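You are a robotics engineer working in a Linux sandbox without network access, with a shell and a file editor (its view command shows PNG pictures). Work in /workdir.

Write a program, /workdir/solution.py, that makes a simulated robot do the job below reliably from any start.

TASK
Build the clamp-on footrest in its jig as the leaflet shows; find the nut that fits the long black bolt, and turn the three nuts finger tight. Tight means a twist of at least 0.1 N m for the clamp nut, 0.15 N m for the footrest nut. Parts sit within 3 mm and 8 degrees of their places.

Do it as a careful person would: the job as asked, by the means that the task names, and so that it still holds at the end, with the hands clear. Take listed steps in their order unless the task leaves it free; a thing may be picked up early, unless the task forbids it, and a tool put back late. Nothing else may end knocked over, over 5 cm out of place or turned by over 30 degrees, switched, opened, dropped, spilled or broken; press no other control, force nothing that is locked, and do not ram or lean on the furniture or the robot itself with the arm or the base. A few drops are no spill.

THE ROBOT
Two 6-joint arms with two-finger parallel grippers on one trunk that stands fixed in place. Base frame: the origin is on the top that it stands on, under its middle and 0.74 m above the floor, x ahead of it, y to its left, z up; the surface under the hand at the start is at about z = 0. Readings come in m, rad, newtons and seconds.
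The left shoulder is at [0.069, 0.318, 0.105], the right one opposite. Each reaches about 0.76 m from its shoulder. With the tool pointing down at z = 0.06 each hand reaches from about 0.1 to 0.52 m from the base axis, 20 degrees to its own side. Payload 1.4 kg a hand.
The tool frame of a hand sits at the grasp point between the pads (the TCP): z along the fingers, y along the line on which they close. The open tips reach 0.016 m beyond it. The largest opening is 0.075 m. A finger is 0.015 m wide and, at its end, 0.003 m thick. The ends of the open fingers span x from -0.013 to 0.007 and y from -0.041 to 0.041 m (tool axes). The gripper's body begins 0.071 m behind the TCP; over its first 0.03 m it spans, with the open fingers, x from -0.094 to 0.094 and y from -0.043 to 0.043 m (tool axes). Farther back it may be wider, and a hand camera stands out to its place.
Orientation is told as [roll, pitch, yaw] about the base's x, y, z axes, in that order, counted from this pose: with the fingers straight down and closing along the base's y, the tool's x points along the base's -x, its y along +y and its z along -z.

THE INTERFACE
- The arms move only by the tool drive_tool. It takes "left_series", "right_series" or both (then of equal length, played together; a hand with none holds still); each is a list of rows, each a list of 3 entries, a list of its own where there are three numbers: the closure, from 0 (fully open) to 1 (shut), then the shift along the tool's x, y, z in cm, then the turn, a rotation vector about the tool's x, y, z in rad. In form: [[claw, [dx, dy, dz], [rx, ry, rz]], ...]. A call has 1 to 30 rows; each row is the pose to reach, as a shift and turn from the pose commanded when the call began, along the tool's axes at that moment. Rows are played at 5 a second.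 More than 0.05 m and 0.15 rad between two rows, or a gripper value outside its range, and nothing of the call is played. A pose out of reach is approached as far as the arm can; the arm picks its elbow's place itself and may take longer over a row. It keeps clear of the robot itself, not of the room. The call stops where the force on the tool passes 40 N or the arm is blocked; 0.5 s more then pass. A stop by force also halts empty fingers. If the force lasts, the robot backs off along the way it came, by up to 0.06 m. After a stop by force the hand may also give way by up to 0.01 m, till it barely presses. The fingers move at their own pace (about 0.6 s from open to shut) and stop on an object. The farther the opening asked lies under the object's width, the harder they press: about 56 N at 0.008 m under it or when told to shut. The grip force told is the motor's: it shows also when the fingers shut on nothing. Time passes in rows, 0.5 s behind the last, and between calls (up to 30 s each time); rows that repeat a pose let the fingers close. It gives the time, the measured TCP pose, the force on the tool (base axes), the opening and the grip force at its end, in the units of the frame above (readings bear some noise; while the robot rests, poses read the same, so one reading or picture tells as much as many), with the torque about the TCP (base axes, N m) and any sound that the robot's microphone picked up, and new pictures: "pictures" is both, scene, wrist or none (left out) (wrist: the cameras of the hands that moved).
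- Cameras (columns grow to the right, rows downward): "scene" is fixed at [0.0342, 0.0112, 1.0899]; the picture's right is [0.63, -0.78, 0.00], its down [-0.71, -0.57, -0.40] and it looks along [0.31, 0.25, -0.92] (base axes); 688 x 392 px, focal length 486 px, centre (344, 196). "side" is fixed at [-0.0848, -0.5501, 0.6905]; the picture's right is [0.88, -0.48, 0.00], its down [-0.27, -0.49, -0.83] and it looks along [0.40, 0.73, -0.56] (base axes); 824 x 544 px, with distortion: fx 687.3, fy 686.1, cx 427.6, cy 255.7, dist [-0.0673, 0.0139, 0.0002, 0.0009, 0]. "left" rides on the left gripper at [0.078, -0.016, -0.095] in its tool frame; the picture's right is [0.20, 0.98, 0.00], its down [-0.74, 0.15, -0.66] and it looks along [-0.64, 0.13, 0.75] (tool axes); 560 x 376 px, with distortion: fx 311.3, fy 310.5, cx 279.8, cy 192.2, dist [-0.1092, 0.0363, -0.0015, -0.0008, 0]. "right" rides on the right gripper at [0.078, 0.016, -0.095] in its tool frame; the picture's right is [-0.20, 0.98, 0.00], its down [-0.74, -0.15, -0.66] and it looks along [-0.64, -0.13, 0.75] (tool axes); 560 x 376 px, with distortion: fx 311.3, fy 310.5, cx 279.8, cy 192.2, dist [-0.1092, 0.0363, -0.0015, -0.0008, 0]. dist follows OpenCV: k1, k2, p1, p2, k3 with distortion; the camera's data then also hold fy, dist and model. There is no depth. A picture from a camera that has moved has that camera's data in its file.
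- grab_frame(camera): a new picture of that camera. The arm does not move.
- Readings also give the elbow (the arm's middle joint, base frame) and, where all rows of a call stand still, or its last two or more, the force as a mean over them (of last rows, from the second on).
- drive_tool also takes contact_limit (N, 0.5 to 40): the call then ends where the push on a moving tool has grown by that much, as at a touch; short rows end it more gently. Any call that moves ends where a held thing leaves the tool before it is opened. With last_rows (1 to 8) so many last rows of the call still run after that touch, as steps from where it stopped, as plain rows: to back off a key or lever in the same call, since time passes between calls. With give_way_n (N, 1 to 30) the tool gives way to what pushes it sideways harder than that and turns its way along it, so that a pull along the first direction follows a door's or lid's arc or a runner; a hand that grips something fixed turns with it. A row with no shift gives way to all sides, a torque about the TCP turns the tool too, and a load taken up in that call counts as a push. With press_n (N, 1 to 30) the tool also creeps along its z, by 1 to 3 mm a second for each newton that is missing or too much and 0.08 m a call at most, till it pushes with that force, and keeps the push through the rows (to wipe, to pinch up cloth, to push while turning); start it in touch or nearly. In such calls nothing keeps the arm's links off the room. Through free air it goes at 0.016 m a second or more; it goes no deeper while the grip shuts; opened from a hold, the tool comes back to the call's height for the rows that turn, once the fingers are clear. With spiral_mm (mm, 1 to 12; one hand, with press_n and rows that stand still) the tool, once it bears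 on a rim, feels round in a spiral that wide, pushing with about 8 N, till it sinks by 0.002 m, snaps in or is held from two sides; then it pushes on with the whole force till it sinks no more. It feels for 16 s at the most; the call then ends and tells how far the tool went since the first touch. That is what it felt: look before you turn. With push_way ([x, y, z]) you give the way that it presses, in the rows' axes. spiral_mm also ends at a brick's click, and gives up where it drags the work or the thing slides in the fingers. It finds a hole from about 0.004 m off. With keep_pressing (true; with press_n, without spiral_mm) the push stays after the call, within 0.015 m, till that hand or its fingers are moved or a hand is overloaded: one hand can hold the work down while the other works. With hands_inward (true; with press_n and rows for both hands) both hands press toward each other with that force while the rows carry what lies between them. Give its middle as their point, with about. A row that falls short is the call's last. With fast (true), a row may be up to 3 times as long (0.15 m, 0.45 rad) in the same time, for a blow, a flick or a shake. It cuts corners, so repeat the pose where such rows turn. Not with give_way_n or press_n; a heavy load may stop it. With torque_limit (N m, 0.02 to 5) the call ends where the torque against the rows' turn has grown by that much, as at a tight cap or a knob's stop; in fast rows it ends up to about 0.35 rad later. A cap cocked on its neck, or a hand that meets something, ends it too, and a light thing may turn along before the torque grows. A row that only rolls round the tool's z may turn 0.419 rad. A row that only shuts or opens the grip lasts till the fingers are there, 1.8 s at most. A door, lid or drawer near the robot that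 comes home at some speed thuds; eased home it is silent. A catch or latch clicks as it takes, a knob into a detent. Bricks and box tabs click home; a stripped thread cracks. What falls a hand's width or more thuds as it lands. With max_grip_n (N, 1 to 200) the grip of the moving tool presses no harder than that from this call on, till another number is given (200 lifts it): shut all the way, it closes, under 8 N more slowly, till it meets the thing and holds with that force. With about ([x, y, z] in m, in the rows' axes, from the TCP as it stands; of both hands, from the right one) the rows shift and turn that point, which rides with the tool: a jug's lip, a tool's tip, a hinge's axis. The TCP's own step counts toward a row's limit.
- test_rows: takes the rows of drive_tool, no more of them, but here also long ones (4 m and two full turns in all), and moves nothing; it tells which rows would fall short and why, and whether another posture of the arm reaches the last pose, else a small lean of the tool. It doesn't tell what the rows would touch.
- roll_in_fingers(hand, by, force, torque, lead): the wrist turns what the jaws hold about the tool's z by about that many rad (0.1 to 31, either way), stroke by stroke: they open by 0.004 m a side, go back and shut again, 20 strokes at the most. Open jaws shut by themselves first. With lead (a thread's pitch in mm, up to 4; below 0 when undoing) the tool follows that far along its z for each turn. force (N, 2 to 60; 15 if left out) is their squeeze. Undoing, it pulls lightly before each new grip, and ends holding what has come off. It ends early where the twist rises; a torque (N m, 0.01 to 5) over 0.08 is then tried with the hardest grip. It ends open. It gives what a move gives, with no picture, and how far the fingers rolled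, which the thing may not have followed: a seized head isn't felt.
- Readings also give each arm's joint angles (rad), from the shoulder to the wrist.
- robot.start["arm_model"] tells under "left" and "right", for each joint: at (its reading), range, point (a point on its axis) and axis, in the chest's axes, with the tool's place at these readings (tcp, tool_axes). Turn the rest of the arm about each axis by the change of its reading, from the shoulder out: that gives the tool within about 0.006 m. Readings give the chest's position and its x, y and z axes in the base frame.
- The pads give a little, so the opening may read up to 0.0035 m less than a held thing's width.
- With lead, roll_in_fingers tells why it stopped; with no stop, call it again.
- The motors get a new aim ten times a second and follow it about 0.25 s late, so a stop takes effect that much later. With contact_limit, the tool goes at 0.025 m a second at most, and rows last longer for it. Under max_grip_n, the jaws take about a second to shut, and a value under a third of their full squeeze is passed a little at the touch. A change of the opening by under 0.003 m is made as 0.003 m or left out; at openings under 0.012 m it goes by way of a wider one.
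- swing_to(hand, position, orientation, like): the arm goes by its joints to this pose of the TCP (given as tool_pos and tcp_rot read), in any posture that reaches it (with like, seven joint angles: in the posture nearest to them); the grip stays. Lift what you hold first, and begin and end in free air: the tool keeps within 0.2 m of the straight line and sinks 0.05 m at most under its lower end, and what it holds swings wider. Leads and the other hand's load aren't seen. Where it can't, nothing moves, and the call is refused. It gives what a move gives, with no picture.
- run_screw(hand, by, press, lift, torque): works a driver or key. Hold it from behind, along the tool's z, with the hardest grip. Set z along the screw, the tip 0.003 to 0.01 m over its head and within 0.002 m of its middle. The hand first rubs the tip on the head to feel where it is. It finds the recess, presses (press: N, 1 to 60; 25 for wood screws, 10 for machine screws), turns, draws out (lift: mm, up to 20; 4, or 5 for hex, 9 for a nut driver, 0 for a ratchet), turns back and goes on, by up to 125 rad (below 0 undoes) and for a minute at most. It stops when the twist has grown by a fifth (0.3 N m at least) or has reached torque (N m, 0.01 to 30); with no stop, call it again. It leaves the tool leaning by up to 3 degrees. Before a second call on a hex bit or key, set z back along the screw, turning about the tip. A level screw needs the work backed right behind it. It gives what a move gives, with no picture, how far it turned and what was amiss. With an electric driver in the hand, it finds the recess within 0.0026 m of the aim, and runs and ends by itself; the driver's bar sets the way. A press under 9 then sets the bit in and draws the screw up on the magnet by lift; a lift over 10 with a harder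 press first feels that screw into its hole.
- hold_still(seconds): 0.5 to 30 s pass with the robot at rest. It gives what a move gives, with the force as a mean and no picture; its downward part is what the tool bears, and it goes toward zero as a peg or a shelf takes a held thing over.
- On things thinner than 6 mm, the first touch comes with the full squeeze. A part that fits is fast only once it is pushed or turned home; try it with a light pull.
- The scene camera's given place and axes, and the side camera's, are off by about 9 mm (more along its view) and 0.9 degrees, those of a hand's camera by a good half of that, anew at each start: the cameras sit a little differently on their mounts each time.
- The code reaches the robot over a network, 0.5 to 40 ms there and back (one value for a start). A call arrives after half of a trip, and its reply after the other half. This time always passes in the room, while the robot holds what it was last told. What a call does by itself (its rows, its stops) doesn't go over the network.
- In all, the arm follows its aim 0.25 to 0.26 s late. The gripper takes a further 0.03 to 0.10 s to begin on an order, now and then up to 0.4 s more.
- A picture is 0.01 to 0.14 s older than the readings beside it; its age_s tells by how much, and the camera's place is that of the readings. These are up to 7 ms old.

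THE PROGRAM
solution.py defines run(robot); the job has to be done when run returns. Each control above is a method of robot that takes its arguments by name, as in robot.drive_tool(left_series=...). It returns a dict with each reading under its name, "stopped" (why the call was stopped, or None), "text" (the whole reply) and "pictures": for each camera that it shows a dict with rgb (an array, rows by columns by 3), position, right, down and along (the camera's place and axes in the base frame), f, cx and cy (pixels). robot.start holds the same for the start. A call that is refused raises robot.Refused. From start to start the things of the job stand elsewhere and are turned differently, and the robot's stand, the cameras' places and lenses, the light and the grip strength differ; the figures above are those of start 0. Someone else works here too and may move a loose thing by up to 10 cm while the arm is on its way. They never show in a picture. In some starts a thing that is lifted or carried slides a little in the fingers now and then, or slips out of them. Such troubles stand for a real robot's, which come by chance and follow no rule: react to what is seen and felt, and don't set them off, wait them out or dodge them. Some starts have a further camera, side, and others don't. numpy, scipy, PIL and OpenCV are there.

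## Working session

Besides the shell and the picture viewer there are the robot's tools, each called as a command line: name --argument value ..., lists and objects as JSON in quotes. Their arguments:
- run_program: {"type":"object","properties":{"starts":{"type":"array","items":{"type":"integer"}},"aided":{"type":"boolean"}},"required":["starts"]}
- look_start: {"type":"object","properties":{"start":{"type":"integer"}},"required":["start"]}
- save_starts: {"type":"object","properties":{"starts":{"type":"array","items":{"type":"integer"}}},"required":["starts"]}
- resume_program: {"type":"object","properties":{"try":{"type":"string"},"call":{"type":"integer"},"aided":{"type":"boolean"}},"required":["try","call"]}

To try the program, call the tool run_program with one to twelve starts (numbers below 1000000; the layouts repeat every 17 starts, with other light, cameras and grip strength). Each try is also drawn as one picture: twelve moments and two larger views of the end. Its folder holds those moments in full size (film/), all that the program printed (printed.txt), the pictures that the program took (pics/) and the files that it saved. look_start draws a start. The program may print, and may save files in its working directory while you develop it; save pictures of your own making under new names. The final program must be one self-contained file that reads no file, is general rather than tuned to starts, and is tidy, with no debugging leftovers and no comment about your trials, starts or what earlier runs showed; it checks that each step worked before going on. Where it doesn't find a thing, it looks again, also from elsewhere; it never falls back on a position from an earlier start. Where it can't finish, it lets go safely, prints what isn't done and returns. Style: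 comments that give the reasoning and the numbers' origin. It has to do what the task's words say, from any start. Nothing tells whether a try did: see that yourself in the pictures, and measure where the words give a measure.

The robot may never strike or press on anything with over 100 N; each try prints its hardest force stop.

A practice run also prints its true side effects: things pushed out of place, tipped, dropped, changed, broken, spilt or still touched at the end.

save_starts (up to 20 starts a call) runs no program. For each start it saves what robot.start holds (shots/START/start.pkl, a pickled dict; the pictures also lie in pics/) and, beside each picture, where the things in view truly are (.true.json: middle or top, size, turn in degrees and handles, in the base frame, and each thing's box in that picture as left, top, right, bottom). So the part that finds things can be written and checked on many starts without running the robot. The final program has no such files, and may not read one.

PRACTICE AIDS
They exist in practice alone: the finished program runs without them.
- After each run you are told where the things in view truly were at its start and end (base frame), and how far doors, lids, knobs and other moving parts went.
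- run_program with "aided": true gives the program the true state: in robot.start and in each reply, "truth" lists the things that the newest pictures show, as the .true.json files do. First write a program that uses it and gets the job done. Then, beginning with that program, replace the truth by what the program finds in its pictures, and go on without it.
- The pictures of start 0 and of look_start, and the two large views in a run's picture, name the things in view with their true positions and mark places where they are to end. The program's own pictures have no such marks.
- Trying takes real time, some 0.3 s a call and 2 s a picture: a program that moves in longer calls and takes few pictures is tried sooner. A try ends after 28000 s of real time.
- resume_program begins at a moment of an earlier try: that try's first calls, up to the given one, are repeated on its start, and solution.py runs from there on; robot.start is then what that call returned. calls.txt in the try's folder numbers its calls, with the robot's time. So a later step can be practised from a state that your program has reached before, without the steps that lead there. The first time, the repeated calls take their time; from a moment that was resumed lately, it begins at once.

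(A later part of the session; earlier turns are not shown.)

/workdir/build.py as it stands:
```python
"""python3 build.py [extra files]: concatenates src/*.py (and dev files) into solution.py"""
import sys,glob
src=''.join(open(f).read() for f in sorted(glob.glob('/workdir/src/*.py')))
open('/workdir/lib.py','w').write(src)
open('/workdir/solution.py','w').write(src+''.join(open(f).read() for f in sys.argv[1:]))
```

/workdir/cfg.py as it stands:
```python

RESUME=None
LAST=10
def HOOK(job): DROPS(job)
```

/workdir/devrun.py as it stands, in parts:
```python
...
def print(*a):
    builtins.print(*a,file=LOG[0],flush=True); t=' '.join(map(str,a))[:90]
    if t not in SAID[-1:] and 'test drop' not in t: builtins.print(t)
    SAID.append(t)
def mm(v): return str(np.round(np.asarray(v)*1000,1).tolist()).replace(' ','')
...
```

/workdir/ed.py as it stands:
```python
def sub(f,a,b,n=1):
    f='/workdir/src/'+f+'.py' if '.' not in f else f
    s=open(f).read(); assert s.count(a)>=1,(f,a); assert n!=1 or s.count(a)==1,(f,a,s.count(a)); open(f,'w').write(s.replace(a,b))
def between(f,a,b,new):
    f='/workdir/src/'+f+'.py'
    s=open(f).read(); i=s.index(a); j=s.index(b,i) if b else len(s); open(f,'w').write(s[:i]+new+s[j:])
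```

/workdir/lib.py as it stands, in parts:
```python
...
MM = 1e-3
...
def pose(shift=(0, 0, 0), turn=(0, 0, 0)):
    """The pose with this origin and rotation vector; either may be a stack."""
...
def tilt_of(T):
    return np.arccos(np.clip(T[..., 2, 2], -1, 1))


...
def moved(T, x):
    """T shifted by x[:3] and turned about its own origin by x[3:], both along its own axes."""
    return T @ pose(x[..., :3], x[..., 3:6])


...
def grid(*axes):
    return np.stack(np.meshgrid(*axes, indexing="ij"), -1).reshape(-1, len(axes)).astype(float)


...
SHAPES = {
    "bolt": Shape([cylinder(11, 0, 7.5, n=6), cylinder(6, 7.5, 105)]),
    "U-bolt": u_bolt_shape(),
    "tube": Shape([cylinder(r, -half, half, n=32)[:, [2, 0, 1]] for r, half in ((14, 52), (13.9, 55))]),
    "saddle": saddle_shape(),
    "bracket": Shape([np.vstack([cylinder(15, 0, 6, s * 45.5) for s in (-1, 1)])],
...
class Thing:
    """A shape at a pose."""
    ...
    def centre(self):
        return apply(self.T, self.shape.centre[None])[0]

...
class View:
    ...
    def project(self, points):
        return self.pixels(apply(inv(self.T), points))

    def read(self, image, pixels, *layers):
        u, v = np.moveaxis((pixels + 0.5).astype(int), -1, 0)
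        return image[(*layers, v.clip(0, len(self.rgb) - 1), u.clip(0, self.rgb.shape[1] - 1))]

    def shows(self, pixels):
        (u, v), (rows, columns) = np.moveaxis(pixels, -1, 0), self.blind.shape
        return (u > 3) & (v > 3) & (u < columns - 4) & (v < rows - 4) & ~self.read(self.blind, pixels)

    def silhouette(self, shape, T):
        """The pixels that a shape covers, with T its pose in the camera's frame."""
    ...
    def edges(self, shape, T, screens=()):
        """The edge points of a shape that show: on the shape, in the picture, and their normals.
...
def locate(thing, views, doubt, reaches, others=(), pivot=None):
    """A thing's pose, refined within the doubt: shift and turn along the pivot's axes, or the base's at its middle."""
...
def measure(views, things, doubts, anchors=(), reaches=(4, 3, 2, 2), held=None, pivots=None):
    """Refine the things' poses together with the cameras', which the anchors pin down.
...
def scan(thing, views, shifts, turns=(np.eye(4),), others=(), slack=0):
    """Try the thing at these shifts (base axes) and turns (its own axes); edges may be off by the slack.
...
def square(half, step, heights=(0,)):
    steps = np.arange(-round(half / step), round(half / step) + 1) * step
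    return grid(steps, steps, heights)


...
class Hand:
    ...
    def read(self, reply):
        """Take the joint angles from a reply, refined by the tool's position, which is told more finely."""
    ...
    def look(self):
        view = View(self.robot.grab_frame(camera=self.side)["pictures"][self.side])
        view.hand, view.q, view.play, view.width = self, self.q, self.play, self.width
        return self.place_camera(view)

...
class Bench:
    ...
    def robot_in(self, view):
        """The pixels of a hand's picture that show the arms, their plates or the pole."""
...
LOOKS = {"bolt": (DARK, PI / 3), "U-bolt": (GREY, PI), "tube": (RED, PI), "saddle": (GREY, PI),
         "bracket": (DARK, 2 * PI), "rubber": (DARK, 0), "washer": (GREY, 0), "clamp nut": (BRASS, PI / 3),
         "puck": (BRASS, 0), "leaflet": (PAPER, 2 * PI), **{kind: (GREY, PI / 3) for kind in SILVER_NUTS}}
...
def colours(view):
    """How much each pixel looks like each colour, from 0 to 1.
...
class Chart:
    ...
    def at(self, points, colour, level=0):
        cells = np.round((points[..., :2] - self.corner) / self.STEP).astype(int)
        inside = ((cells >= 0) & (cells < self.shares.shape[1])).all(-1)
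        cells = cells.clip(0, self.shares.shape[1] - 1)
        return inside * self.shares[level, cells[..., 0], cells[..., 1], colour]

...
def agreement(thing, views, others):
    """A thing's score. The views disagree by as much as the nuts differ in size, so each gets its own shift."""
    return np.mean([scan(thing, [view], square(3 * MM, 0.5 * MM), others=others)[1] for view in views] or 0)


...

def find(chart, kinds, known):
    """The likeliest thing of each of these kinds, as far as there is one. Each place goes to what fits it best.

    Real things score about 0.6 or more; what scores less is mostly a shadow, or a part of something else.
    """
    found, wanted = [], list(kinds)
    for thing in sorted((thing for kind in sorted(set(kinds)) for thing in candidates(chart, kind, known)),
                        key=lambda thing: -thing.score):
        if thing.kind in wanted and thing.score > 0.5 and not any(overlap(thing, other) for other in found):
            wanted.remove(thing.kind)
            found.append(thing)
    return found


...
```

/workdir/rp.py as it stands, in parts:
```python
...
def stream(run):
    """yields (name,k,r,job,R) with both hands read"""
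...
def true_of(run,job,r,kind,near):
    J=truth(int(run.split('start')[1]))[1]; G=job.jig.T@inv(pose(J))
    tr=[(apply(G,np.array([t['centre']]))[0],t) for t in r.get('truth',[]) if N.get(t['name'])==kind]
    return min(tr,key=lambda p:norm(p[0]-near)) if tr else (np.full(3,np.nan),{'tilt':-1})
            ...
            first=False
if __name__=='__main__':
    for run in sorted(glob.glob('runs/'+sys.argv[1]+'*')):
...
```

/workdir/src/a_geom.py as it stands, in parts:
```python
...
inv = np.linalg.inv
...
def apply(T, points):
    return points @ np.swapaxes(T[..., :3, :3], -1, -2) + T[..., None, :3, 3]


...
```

```bash
cd /workdir; sed -n 1,74p src/d_view.py; grep -A70 "DROP clamp" runs/031_start147/notes.txt | grep -v "sight\|miss\|caught" | sed -n 18,40p | cut -c1-150; cat offl.py | head -30
```

```text
# ---------------------------------------------------------------------------------- pictures

class View:
    """A picture with its camera; T is the camera's pose (x right, y down, z along the view)."""

    def __init__(self, picture):
        self.rgb = np.asarray(picture["rgb"])
        self.focal = np.array([picture["f"], picture.get("fy", picture["f"])])
        self.middle = np.array([picture["cx"], picture["cy"]])
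        self.lens = np.array(picture.get("dist", np.zeros(5)), float)
        self.T = pose(picture["position"], Rotation.from_matrix(
            np.transpose([picture["right"], picture["down"], picture["along"]])).as_rotvec())
        self.blind = np.zeros(self.rgb.shape[:2], bool)
        self.screens = []       # shapes that ride with the camera, and their poses in its frame
        self.load = None        # the shape of what its hand holds
        self.crept = np.eye(4)  # where the other hand's load was in this picture, against where it is now
        # The square root evens out edges in light and shade; two colour channels go with it.
        root = np.sqrt(self.rgb.astype(np.float32) + 8) * 16
        grey = root.mean(2)
        self.image = np.dstack([grey, (root[..., 0] - root[..., 2]) / 2, root[..., 1] - grey])

    def grain(self):
        """The direction of the edge at each pixel, as a complex number with twice its angle, up to 1 long."""
        smooth = cv2.GaussianBlur(self.image, (0, 0), 0.7)
        slope = (cv2.Sobel(smooth, cv2.CV_32F, 1, 0) + 1j * cv2.Sobel(smooth, cv2.CV_32F, 0, 1)) / 8
        return ((slope ** 2).sum(2) / ((abs(slope) ** 2).sum(2) + 3 ** 2)).astype(np.complex64)

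    def grains(self):
        """The grain spread over 0, 2, 4 and 8 pixels, and made up so that a lone edge is nearly as strong."""
        parts = np.dstack([self.grain.real, self.grain.imag])
        spread = [cv2.GaussianBlur(parts, (0, 0), s) @ np.complex64([1, 1j]) * (1 + s * s / 3) ** 0.5 for s in (2, 4, 8)]
        return np.array([self.grain] + [grain / np.maximum(abs(grain), 1) for grain in spread])

    def pixels(self, points):
        """Where points, given in the camera's frame, appear."""
        xy = points[..., :2] / np.maximum(points[..., 2:], 1e-3)
        x, y = np.moveaxis(np.clip(xy, -1.6, 1.6), -1, 0)
        k1, k2, p1, p2 = self.lens[:4].tolist()
        r2 = x * x + y * y
        gain = 1 + k1 * r2 + k2 * r2 * r2
        gain += 2 * (p1 * y + p2 * x)
        (fx, fy), (cx, cy) = self.focal.tolist(), self.middle.tolist()
        return np.stack([(x * gain + p2 * r2) * fx + cx, (y * gain + p1 * r2) * fy + cy], -1)

    def project(self, points):
        return self.pixels(apply(inv(self.T), points))

    def read(self, image, pixels, *layers):
        u, v = np.moveaxis((pixels + 0.5).astype(int), -1, 0)
        return image[(*layers, v.clip(0, len(self.rgb) - 1), u.clip(0, self.rgb.shape[1] - 1))]

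    def shows(self, pixels):
        (u, v), (rows, columns) = np.moveaxis(pixels, -1, 0), self.blind.shape
        return (u > 3) & (v > 3) & (u < columns - 4) & (v < rows - 4) & ~self.read(self.blind, pixels)

    def silhouette(self, shape, T):
        """The pixels that a shape covers, with T its pose in the camera's frame."""
        mask = np.zeros(self.blind.shape, np.uint8)
        for solid in shape.solids:
            points = apply(T, solid)
            if points[:, 2].max() > 0.01:
                hull = cv2.convexHull(np.round(self.pixels(points) * 8).astype(np.int32))
                cv2.fillConvexPoly(mask, hull, 1, cv2.LINE_8, 3)
        return mask > 0

    def edges(self, shape, T, screens=()):
        """The edge points of a shape that show: on the shape, in the picture, and their normals.

        T and the poses of the screens, which are other things that may hide it, are in the camera's frame.
        """
  in True [0.0,0.0,0.0] [2.5,-1.8,-2.1]
 nut on [-1.8,48.3,71.7,1000.0] 11
 seated clamp nut 0.14 [-3.3,-3.1,1.9] tilt 0.00
 seated clamp nut 0.12 [-3.0,-1.5,1.4] tilt 0.00
Trouble: the clamp nut is not in its seat
 seated clamp nut 0.67 [0.0,-0.3,6.5] tilt 0.00
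 seated clamp nut 0.19 [-0.3,2.2,1.0] tilt 0.00
 seated clamp nut 0.16 [-2.9,3.4,1.4] tilt 0.01
seek clamp nut 0.14 5 [('[188.5,-99.6,7.7]', 0.26), ('[356.5,34.4,7.7]', 0.25), ('[10.1,-66.6,5.5]', 0.18)]
seek clamp nut 0.28 17 [('[396.0,-10.5,5.5]', 0.49), ('[314.7,299.4,5.5]', 0.48), ('[289.2,361.7,5.5]', 0.43)]
inspect clamp nut 3 [0.37 0.75] puck [398.6,-5.8,-0.0] 0.0
inspect clamp nut 3 [0.19 0.19] clamp nut [310.4,297.0,-0.0] 0.0
inspect clamp nut 3 [0.22 0.31] puck [285.0,366.2,-0.0] 0.0
seek clamp nut 0.5 35 [('[229.5,-392.4,7.7]', 0.55), ('[204.8,-401.6,7.7]', 0.52), ('[205.4,-371.2,7.7]', 0.45)]
inspect clamp nut 3 [0.21 0.16] clamp nut [230.5,-399.0,9.2] 1.84
inspect clamp nut 3 [0.28 0.17] clamp nut [210.8,-406.4,9.2] 1.84
inspect clamp nut 3 [0.27 0.11] clamp nut [215.1,-407.7,9.2] 1.84
bring right clamp nut 1.33 lean 0.50 slant 0 width 65.0
 over 0.06 [-3.0,-3.0,0.0]
Trouble: the clamp nut has moved
 seated clamp nut 0.66 [0.1,-0.2,6.6] tilt 0.00
 seated clamp nut 0.22 [1.0,2.1,-2.3] tilt 0.00
 seated clamp nut 0.16 [-3.0,0.5,-0.1] tilt 0.00
# offline replay helpers
from lib import *
import lib,dev,json,pickle,glob,time,sys
from mont import mont
np.set_printoptions(precision=2,suppress=True,linewidth=200)
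def truth(layout):
    seen={}
    for c in ['scene','side','left','right']:
        for t in json.load(open(f'/workdir/shots/{layout%17}/pics/000_{c}.true.json'))['things']: seen[(t['name'],tuple(t['centre']))]=t
    N={'clamp u-bolt':'U-bolt','long black footrest bolt':'bolt','crash bar tube':'tube','clamp saddle':'saddle','footrest bracket':'bracket','footrest rubber':'rubber','footrest washer':'washer','clamp nut':'clamp nut','footrest nut':'footrest nut'}
    out=[(N[t['name']],np.array(t['centre']),t['yaw'],t['tilt']) for t in seen.values() if t['name'] in N]
    u=[o[1] for o in out if o[0]=='U-bolt'][0]
    out+=[('oversize nut',np.array([u[0]+.08,u[1]-.28,.008]),-50,0),('undersize nut',np.array([u[0]+.08,u[1]-.34,.007]),-70,0)]
    return out,np.array([u[0]+.115,u[1]-.152,0])
class Fake:
    def __init__(s,start): s.start=start
    def grab_frame(s,camera): return s.next
def replay(run):
    """views of the survey runs, calibrated"""
    L=dev.load(run); R=Fake(L[0][2]); hs=[Hand(R,s) for s in('left','right')]; B=Bench(hs); h=hs[0]; V=[]; jig=None
    for n,k,r in L[1:]:
        if 'left_joint angles' in r:
            for g in hs: g.read(r)
        if n=='grab_frame':
            R.next=r
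            if k['camera']=='left': V.append(h.look())
            elif k['camera']=='scene': scene=View(r['pictures']['scene'])
        if n=='note:jigviews':
            jig,found=calibrate(h,V,k['G'],False)
            for v in V: v.T=h.tool_at(v.q,v.play)@h.mount()
```

```bash
cd /workdir; cat > t47.py <<'EOF'
import glob,re,numpy as np
good=[]
for f in sorted(glob.glob('runs/02[3-9]*/notes.txt')+glob.glob('runs/03*/notes.txt')):
    L=open(f).read().split('\n')
    for i,l in enumerate(L):
        if l.startswith(' nut on'):
            m=eval(L[i-1].split()[-1]); kind='F' if eval(l.split()[2])[2]>100 else 'C'
            bad=any('not in its seat' in x or 'not on its thread' in x for x in L[i:i+4])
            sc=L[i-2].split()[1]
            if bad or np.hypot(*m[:2])>1.7 or m[2]<-1.5: print(f[5:-10],kind,'BAD' if bad else 'ok',m,sc,L[i+1][:60])
            else: good.append(m)
print(len(good),np.mean(good,0).round(2),np.std(good,0).round(2))
EOF
python3 t47.py; grep -h "^Trouble" runs/02[6-9]*/notes.txt runs/030*/notes.txt | sed 's/[0-9.]\+/N/g' | sort | uniq -c | sort -rn | cut -c1-110 | head -20
```

```text
026_start52 C ok [-0.1, 0.0, -2.7] 0.42  seated clamp nut 0.69 [0.1,-0.2,6.7] tilt 0.00
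026_start53 C ok [-0.0, -3.0, -1.3] 0.48  seated clamp nut 0.71 [0.4,-0.8,6.4] tilt 0.01
026_start53 C ok [1.4, 1.1, -1.6] 0.38  seated clamp nut 0.69 [0.3,0.2,6.1] tilt 0.01
026_start54 C ok [0.5, 0.6, -2.6] 0.34  seated clamp nut 0.59 [0.9,0.4,6.8] tilt 0.00
026_start73 F ok [5.4, -0.2, -0.2] 0.46  seated footrest nut 0.60 [0.3,0.7,11.7] tilt 0.01
026_start74 C ok [0.0, 2.0, 4.9] 0.21  seated clamp nut 0.63 [-1.9,-2.7,5.3] tilt 0.01
029_start91 C ok [0.5, 0.9, -1.6] 0.36  seated clamp nut 0.66 [2.1,0.0,6.4] tilt 0.01
029_start98 F ok [2.0, 0.8, -0.6] 0.43  seated footrest nut 0.63 [-0.2,-0.1,11.4] tilt 0.00
030_start122 C ok [-0.2, -0.3, -1.7] 0.52  seated clamp nut 0.67 [-0.3,-0.2,6.5] tilt 0.00
030_start122 C ok [0.2, -2.0, 4.7] 0.52  seated clamp nut 0.30 [3.0,3.0,3.8] tilt 0.00
030_start122 F ok [4.1, 0.8, -0.9] 0.48  seated footrest nut 0.67 [0.2,-0.1,11.0] tilt 0.00
030_start126 F ok [2.7, 0.6, -0.6] 0.44  seated footrest nut 0.62 [0.5,0.1,10.0] tilt 0.00
030_start127 C ok [0.3, -0.6, -1.8] 0.37  seated clamp nut 0.63 [0.0,-0.4,6.7] tilt 0.00
031_start147 C ok [-0.3, -0.1, -1.6] 0.53  seated clamp nut 0.63 [1.0,0.2,6.2] tilt 0.01
031_start147 C BAD [2.5, -1.8, -2.1] 0.45  seated clamp nut 0.14 [-3.3,-3.1,1.9] tilt 0.00
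65 [ 0.19  0.04 -0.24] [0.52 0.61 0.79]
     16 Trouble: no saddle is to be seen
      8 Trouble: the left arm stopped: out of reach
      8 Trouble: no U-bolt is to be seen
      7 Trouble: the left hand has come down on something
      4 Trouble: the right arm stopped: out of reach
      4 Trouble: the footrest nut is out of reach
      3 Trouble: something is in the fingers' way at the washer
      2 Trouble: the tube has moved
      2 Trouble: the left arm stopped: stopped in row N (left hand): the held thing left the tool; the command
      2 Trouble: the left arm stopped: stopped in row N (left hand): the force on the tool passed its limit at
      2 Trouble: the clamp nut has moved
      1 Trouble: the right hand has come down on something
      1 Trouble: the footrest nut has moved
      1 Trouble: the fingers missed the washer: they read N mm
      1 Trouble: the fingers missed the bracket: they read N mm
      1 Trouble: the fingers missed the bolt: they read N mm
      1 Trouble: the bracket has moved
      1 Trouble: the bracket does not go in
      1 Trouble: the bolt is out of reach
      1 Trouble: something is in the fingers' way at the footrest nut
```

```bash
cd /workdir; sed -n 60,93p src/a_geom.py; sed -n 75,112p src/b_shapes.py | grep -n "def \|\"\"\""; cat > t48.py <<'EOF'
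# collects the views after each staged drop, with the truth
from rp import *; mm=lib.mm
import pickle
for run in sorted(glob.glob('runs/'+sys.argv[1]+'*')):
    drops=[l.split() for l in open(run+'/notes.txt') if l.startswith('DROP')]; i=-1; prev=None; got=None; seated=[]
    for n,k,r,job,R in stream(run):
        if n=='note:check': seated=k['things'] if got is None else seated
        if n=='drive_tool' and 'left_series' in k:
            s=k['left_series']; still=len(s)==2 and not np.any(s[0][1])
            if still and s[0][0]==1 and prev=='open' and 'max_grip_n' in k and r['left_width']<.003 and i+1<len(drops) and abs(r['left_tool_pos'][2]-eval(drops[i+1][-3])[2]/1000)<.12:
                i+=1; got=[]; kind=' '.join(drops[i][1:-4]); at=np.array(eval(drops[i][-3]))/1000
            prev='open' if still and s[0][0]<1 else None
        if n=='grab_frame' and k['camera']=='left' and got is not None:
            got.append(true_of(run,job,r,kind,at))
            if len(got)==5:
                g=[x for x in got if x[1]['tilt']>=0]; p,t=g[-1] if g else got[0]
                print(run[-3:],kind,drops[i][-4],'from',mm(apply(inv(job.jig.T),at[None])[0]),'to',mm(apply(inv(job.jig.T),p[None])[0]),t['tilt'],t.get('yaw'),'call',r['_n']); got=None
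EOF
python3 t48.py 031
```

```text
def turn_of(T):
    return Rotation.from_matrix(T[..., :3, :3]).as_rotvec()


def yaw_of(T):
    return np.arctan2(T[..., 1, 0], T[..., 0, 0])


def tilt_of(T):
    return np.arccos(np.clip(T[..., 2, 2], -1, 1))


def apply(T, points):
    return points @ np.swapaxes(T[..., :3, :3], -1, -2) + T[..., None, :3, 3]


def moved(T, x):
    """T shifted by x[:3] and turned about its own origin by x[3:], both along its own axes."""
    return T @ pose(x[..., :3], x[..., 3:6])


def unit(vectors):
    return vectors / (norm(vectors, axis=-1, keepdims=True) + 1e-12)


def wrap(angle, period=2 * PI):
    return (angle + period / 2) % period - period / 2


def grid(*axes):
    return np.stack(np.meshgrid(*axes, indexing="ij"), -1).reshape(-1, len(axes)).astype(float)


# The tool pointing straight down, closing along the base's y: the interface's zero orientation.
9:    def seen(self, eye):
10:        """The edge points that show from the eye: sharp edges that face it, and the outline."""
16:    def distance(self, points, within):
17:        """How far the points are from the solids (at least; negative inside), up to 'within'."""
33:def jig_shape():
137 U-bolt 1.0 from [-0.9,29.4,67.5] to [0.0,28.0,43.0] 6 -90.0 call 188
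138 tube 0.0 from [66.5,192.4,49.5] to [158.0,196.0,14.0] 26 -2.0 call 235
140 tube 1.0 from [2.9,27.2,113.6] to [-23.0,24.0,40.0] 34 89.0 call 250
143 U-bolt 0.0 from [-116.0,149.7,45.7] to [-115.0,149.0,34.0] 14 -90.0 call 187
144 U-bolt 1.0 from [1.2,28.9,70.2] to [17.0,14.0,27.0] 78 155.0 call 183
146 U-bolt 0.5 from [-70.8,118.5,91.8] to [-71.0,117.0,30.0] 0 -90.0 call 197
146 bracket 0.5 from [-50.0,-27.6,134.6] to [-79.0,-71.0,9.0] 24 -82.0 call 386
146 rubber 1.0 from [0.8,-43.8,187.9] to [0.0,-45.0,98.0] 0 29.0 call 592
147 bolt 0.85 from [5.9,-36.2,130.7] to [-73.0,-176.0,8.0] 92 -172.0 call 135
147 saddle 0.0 from [108.8,51.1,25.1] to [116.0,52.0,7.0] 0 -95.0 call 428
147 clamp nut 0.85 from [3.0,39.4,168.3] to [1.0,8.0,74.0] 2 -108.0 call 714
148 U-bolt 0.5 from [-59.2,112.8,92.1] to [-60.0,111.0,30.0] 0 -90.0 call 196
148 bracket 0.0 from [-143.9,-59.3,48.0] to [-169.0,-69.0,3.0] 180 -58.0 call 494
150 tube 1.0 from [0.9,28.1,113.2] to [4.0,26.0,41.0] 21 91.0 call 278
```

```bash
cd /workdir; cat > e.py <<'EOF'
from ed import *
sub('h_find','''def find(chart, kinds, known):''','''def cloud(bench, views, colour, centre, known, step=3 * MM):
    """How much the space over a place has a colour from all sides, apart from the known things.

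    Returns a function of points, and the points that have the most of it.
    """
    steps = np.arange(-40, 41) * step
    cells = grid(centre[0] + steps, centre[1] + steps, np.arange(step / 2, 0.17, step))
    total, count = 0, 1
    for view in views:
        alike = [view.silhouette(thing.shape, inv(view.T) @ thing.T) for thing in known
                 if thing.kind in LOOKS and LOOKS[thing.kind][0] == colour]
        pixels = view.project(cells)
        tells = view.shows(pixels) & ~view.read(ndimage.binary_dilation(np.any([bench.robot_in(view), *alike], 0)), pixels)
        total, count = total + tells * view.read(colours(view)[..., colour], pixels), count + tells
    shares = total / count
    for thing in known:
        busy = np.flatnonzero(shares > 0.1)
        shares[busy] *= thing.shape.distance(apply(inv(thing.T), cells[busy]), 2 * MM) > 0
    volume = shares.reshape(len(steps), len(steps), -1)

    def share_at(points):
        return ndimage.map_coordinates(volume, np.moveaxis(points - cells[0], -1, 0) / step, order=1)
    return share_at, cells[shares >= 0.6 * np.sort(shares)[-20]]


def perched(bench, views, kind, centre, known):
    """Things of this kind round a place that lie anyhow: on the jig, or leaning on something.

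    Poses are drawn at random, bettered till the kind's colour fills them and no more, and then fitted to the edges.
    """
    shape, random = SHAPES[kind], np.random.default_rng(0)
    share_at, seeds = cloud(bench, views, LOOKS[kind][0], centre, known)
    points = random.uniform(shape.corners.min(0) - 7 * MM, shape.corners.max(0) + 7 * MM, (5000, 3))
    distance = shape.distance(points, 0.02)
    inside, beside = points[distance < 0][:80], points[abs(distance - 5 * MM) < 2 * MM][:80]

    def filled(poses):
        return share_at(apply(poses, inside)).mean(-1) - 0.7 * share_at(apply(poses, beside)).mean(-1)

    poses = (pose(random.choice(seeds, 20000), Rotation.from_quat(random.normal(size=(20000, 4))).as_rotvec())
             @ pose(-random.choice(inside, 20000)))
    poses = poses[np.argsort(-filled(poses))[:60]]
    for spread in np.geomspace(8, 1, 12) * MM:
        nudges = random.normal(size=(60, 6)) * spread / np.repeat((1, 0.02), 3) * random.uniform(size=(60, 6)) ** 2
        trials = moved(poses[:, None] @ pose(shape.centre), nudges * (np.arange(60) > 0)[:, None]) @ pose(-shape.centre)
        poses = trials[np.arange(len(poses)), filled(trials).argmax(1)]
    found, tried = [], []
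    for T in poses[np.argsort(-filled(poses))]:
        if len(tried) < 12 and all(abs(shape.distance(apply(inv(other) @ T, shape.points[::9]), 0.02)).max() > 4 * MM
                                   for other in tried):
            tried.append(T)
            found.append(refine_freely(Thing(kind, T), views, known))
            found[-1].score += 0.5 * filled(found[-1].T)
    return found


def refine_freely(thing, views, others):
    """The thing that fits best near this one, in any pose."""
    thing = Thing(thing.kind, thing.T)
    thing.T, _ = scan(thing, views, square(4 * MM, 1 * MM, np.arange(-4, 5) * MM), others=others, slack=1 * MM)
    thing.T = locate(thing, views, [2 * MM] * 3 + [0.2] * 3, (8, 6, 5, 4, 3, 3, 2, 2), others)
    thing.score = agreement(thing, views, others)
    return thing


def find(chart, kinds, known):''')
EOF
python3 e.py; python3 build.py; cat > t49.py <<'EOF'
# the free search on logged views: run kind firstcall nviews
from rp import *; mm=lib.mm
def views_after(run,kind,call,count):
    V=[]; seated=[]; tr=[]
    for n,k,r,job,R in stream(run):
        if n=='note:check' and not V: seated=[Thing(a,T) for a,T in k['things'] if a!='jig']
        if n=='grab_frame' and k['camera']=='left' and r['_n']>=call:
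            V.append(job.hand.look()); tr.append(r)
            if len(V)==count: return job,V,seated,tr
def show(V,things,name):
    ims=[]
    for v in V:
        im=v.rgb.copy()
        for t,c in zip(things,[(0,255,0),(255,0,255),(255,255,0)]):
            for p in v.edges(t.shape,inv(v.T)@t.T)[1][::2]: im[int(p[1]),int(p[0])]=c
        c=v.project(things[0].centre[None])[0].astype(int); x,y=np.clip(c[0]-130,0,300),np.clip(c[1]-100,0,176); ims.append(im[y:y+200,x:x+260])
    ims+=[0*ims[0]]*(-len(ims)%3); cv2.imwrite(name,cv2.resize(np.vstack([np.hstack(ims[i:i+3]) for i in range(0,len(ims),3)]),None,fx=1.5,fy=1.5)[...,::-1])
if __name__=='__main__':
  for run,kind,call,count,at in eval(sys.argv[1]):
    run=glob.glob('runs/'+run)[0]; job,V,seated,tr=views_after(run,kind,call,count); c=apply(job.jig.T,np.array([[*at,0]])/1000)[0]
    seated=[t for t in seated if t.kind!=kind or 'nut' in kind and t.T[1,3]<job.jig.T[1,3]+.03]; known=[job.jig]+seated; t0=time.time()
    _,cams=measure(V,[],[],known,(6,4,3,2))
    for v,T in zip(V,cams): v.T=T
    F=sorted(perched(job.bench,V,kind,c,known),key=lambda t:-t.score)
    g=[x for x in (true_of(run,job,r,kind,F[0].centre) for r in tr) if x[1]['tilt']>=0]; p,t=g[-1]
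    print(run[-3:],kind,'%.0fs'%(time.time()-t0),'true tilt',t['tilt'],[('%.2f'%f.score,mm(f.centre-p),int(np.degrees(tilt_of(f.T)))) for f in F[:4]],flush=True)
    show(V[:6],F[:1],'v/p%s.png'%run[-3:])
EOF
python3 t49.py "[('031_start140','tube',238,5,(0,28)),('031_start143','U-bolt',176,8,(-115,150)),('031_start144','U-bolt',170,5,(0,28)),('031_start150','tube',265,5,(0,28)),('031_start146','bracket',372,8,(-50,-28))]"; grep -n "" runs/031_start147/calls.txt | sed -n '800,803p'
```

```text
140 tube 3s true tilt 34 [('1.08', '[-0.3,0.8,0.1]', 84), ('1.06', '[-0.3,0.7,0.1]', 99), ('1.05', '[-0.3,0.8,0.1]', 114), ('1.05', '[-0.3,0.7,0.2]', 130)]
143 U-bolt 3s true tilt 14 [('0.04', '[54.4,104.8,112.0]', 92), ('0.04', '[53.7,104.9,111.7]', 91), ('0.01', '[84.1,116.1,87.6]', 123), ('-0.03', '[44.0,94.9,117.8]', 90)]
144 U-bolt 2s true tilt 78 [('0.93', '[-0.3,-0.2,0.4]', 78), ('0.70', '[-2.7,-7.8,2.0]', 102), ('0.33', '[-126.6,-37.8,-20.1]', 131), ('0.25', '[-125.1,-38.4,6.1]', 16)]
150 tube 3s true tilt 21 [('1.12', '[-0.1,0.7,-1.0]', 126), ('1.12', '[-0.1,0.7,-1.1]', 127), ('1.12', '[-0.1,0.7,-1.0]', 56), ('1.11', '[-0.1,0.8,-0.9]', 110)]
146 bracket 5s true tilt 24 [('1.06', '[-0.0,0.2,0.2]', 23), ('1.06', '[-0.0,0.2,0.2]', 23), ('1.06', '[-0.0,0.2,0.2]', 23), ('1.06', '[-0.0,0.2,0.2]', 23)]
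800:800 1799.3 s grab_frame
801:801 1805.3 s drive_tool
802:802 1805.3 s grab_frame
803:803 1810.5 s drive_tool
```

```bash
cd /workdir; wc -l src/*.py; ls; cat mk.sh; cat ed.py
```

```text
    94 src/a_geom.py
   203 src/b_shapes.py
    78 src/c_arm.py
   211 src/d_view.py
   313 src/e_hand.py
   284 src/f_plan.py
   163 src/g_calib.py
   340 src/h_find.py
   180 src/i_grip.py
   346 src/j_work.py
   509 src/k_job.py
  2721 total
__pycache__
build.py
cfg.py
dev.py
devrun.py
e.py
e1.py
e2.py
e3.py
e4.py
ed.py
edge.py
exp1.py
exp2.py
exp3.py
exp4.py
exp5.py
exp6.py
final.py
fingfit.py
jigfit.py
k1.py
k2.py
k3.py
k4.py
k5.py
kin.py
kinfit.py
lib.py
mk.sh
mont.py
o1
off.py
offl.py
old
p1.py
p2.py
p3.py
p4.py
p5.py
partfit.py
pics
rp.py
runs
ry.py
selfit.py
selfm.pkl
selfx.npy
shapefit.py
shapes.py
shots
solution.py
src
start0
t.py
t10.py
t11.py
t12.py
t13.py
t14.py
t15.py
t16.py
t17.py
t18.py
t19.py
t2.py
t20.py
t21.py
t22.py
t23.py
t24.py
t25.py
t26.py
t27.py
t28.py
t29.py
t3.py
t30.py
t31.py
t32.py
t33.py
t34.py
t35.py
t36.py
t37.py
t38.py
t39.py
t4.py
t40.py
t41.py
t42.py
t43.py
t44.py
t45.py
t46.py
t47.py
t48.py
t49.py
t5.py
t6.py
t7.py
t8.py
t9.py
tr.py
truthtab.py
v
vis.py
#!/bin/bash
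# mk.sh [resume checkpoint or -] [last step] [hook]
cd /workdir; r=None; [ -n "$1" ] && [ "$1" != - ] && r="'$1'"
printf "\nRESUME=$r\nLAST=${2:-10}\ndef HOOK(job): ${3:-pass}\n" > cfg.py; python3 build.py devrun.py cfg.py; python3 -c "import ast;ast.parse(open('solution.py').read())"
def sub(f,a,b,n=1):
    f='/workdir/src/'+f+'.py' if '.' not in f else f
    s=open(f).read(); assert s.count(a)>=1,(f,a); assert n!=1 or s.count(a)==1,(f,a,s.count(a)); open(f,'w').write(s.replace(a,b))
def between(f,a,b,new):
    f='/workdir/src/'+f+'.py'
    s=open(f).read(); i=s.index(a); j=s.index(b,i) if b else len(s); open(f,'w').write(s[:i]+new+s[j:])
```

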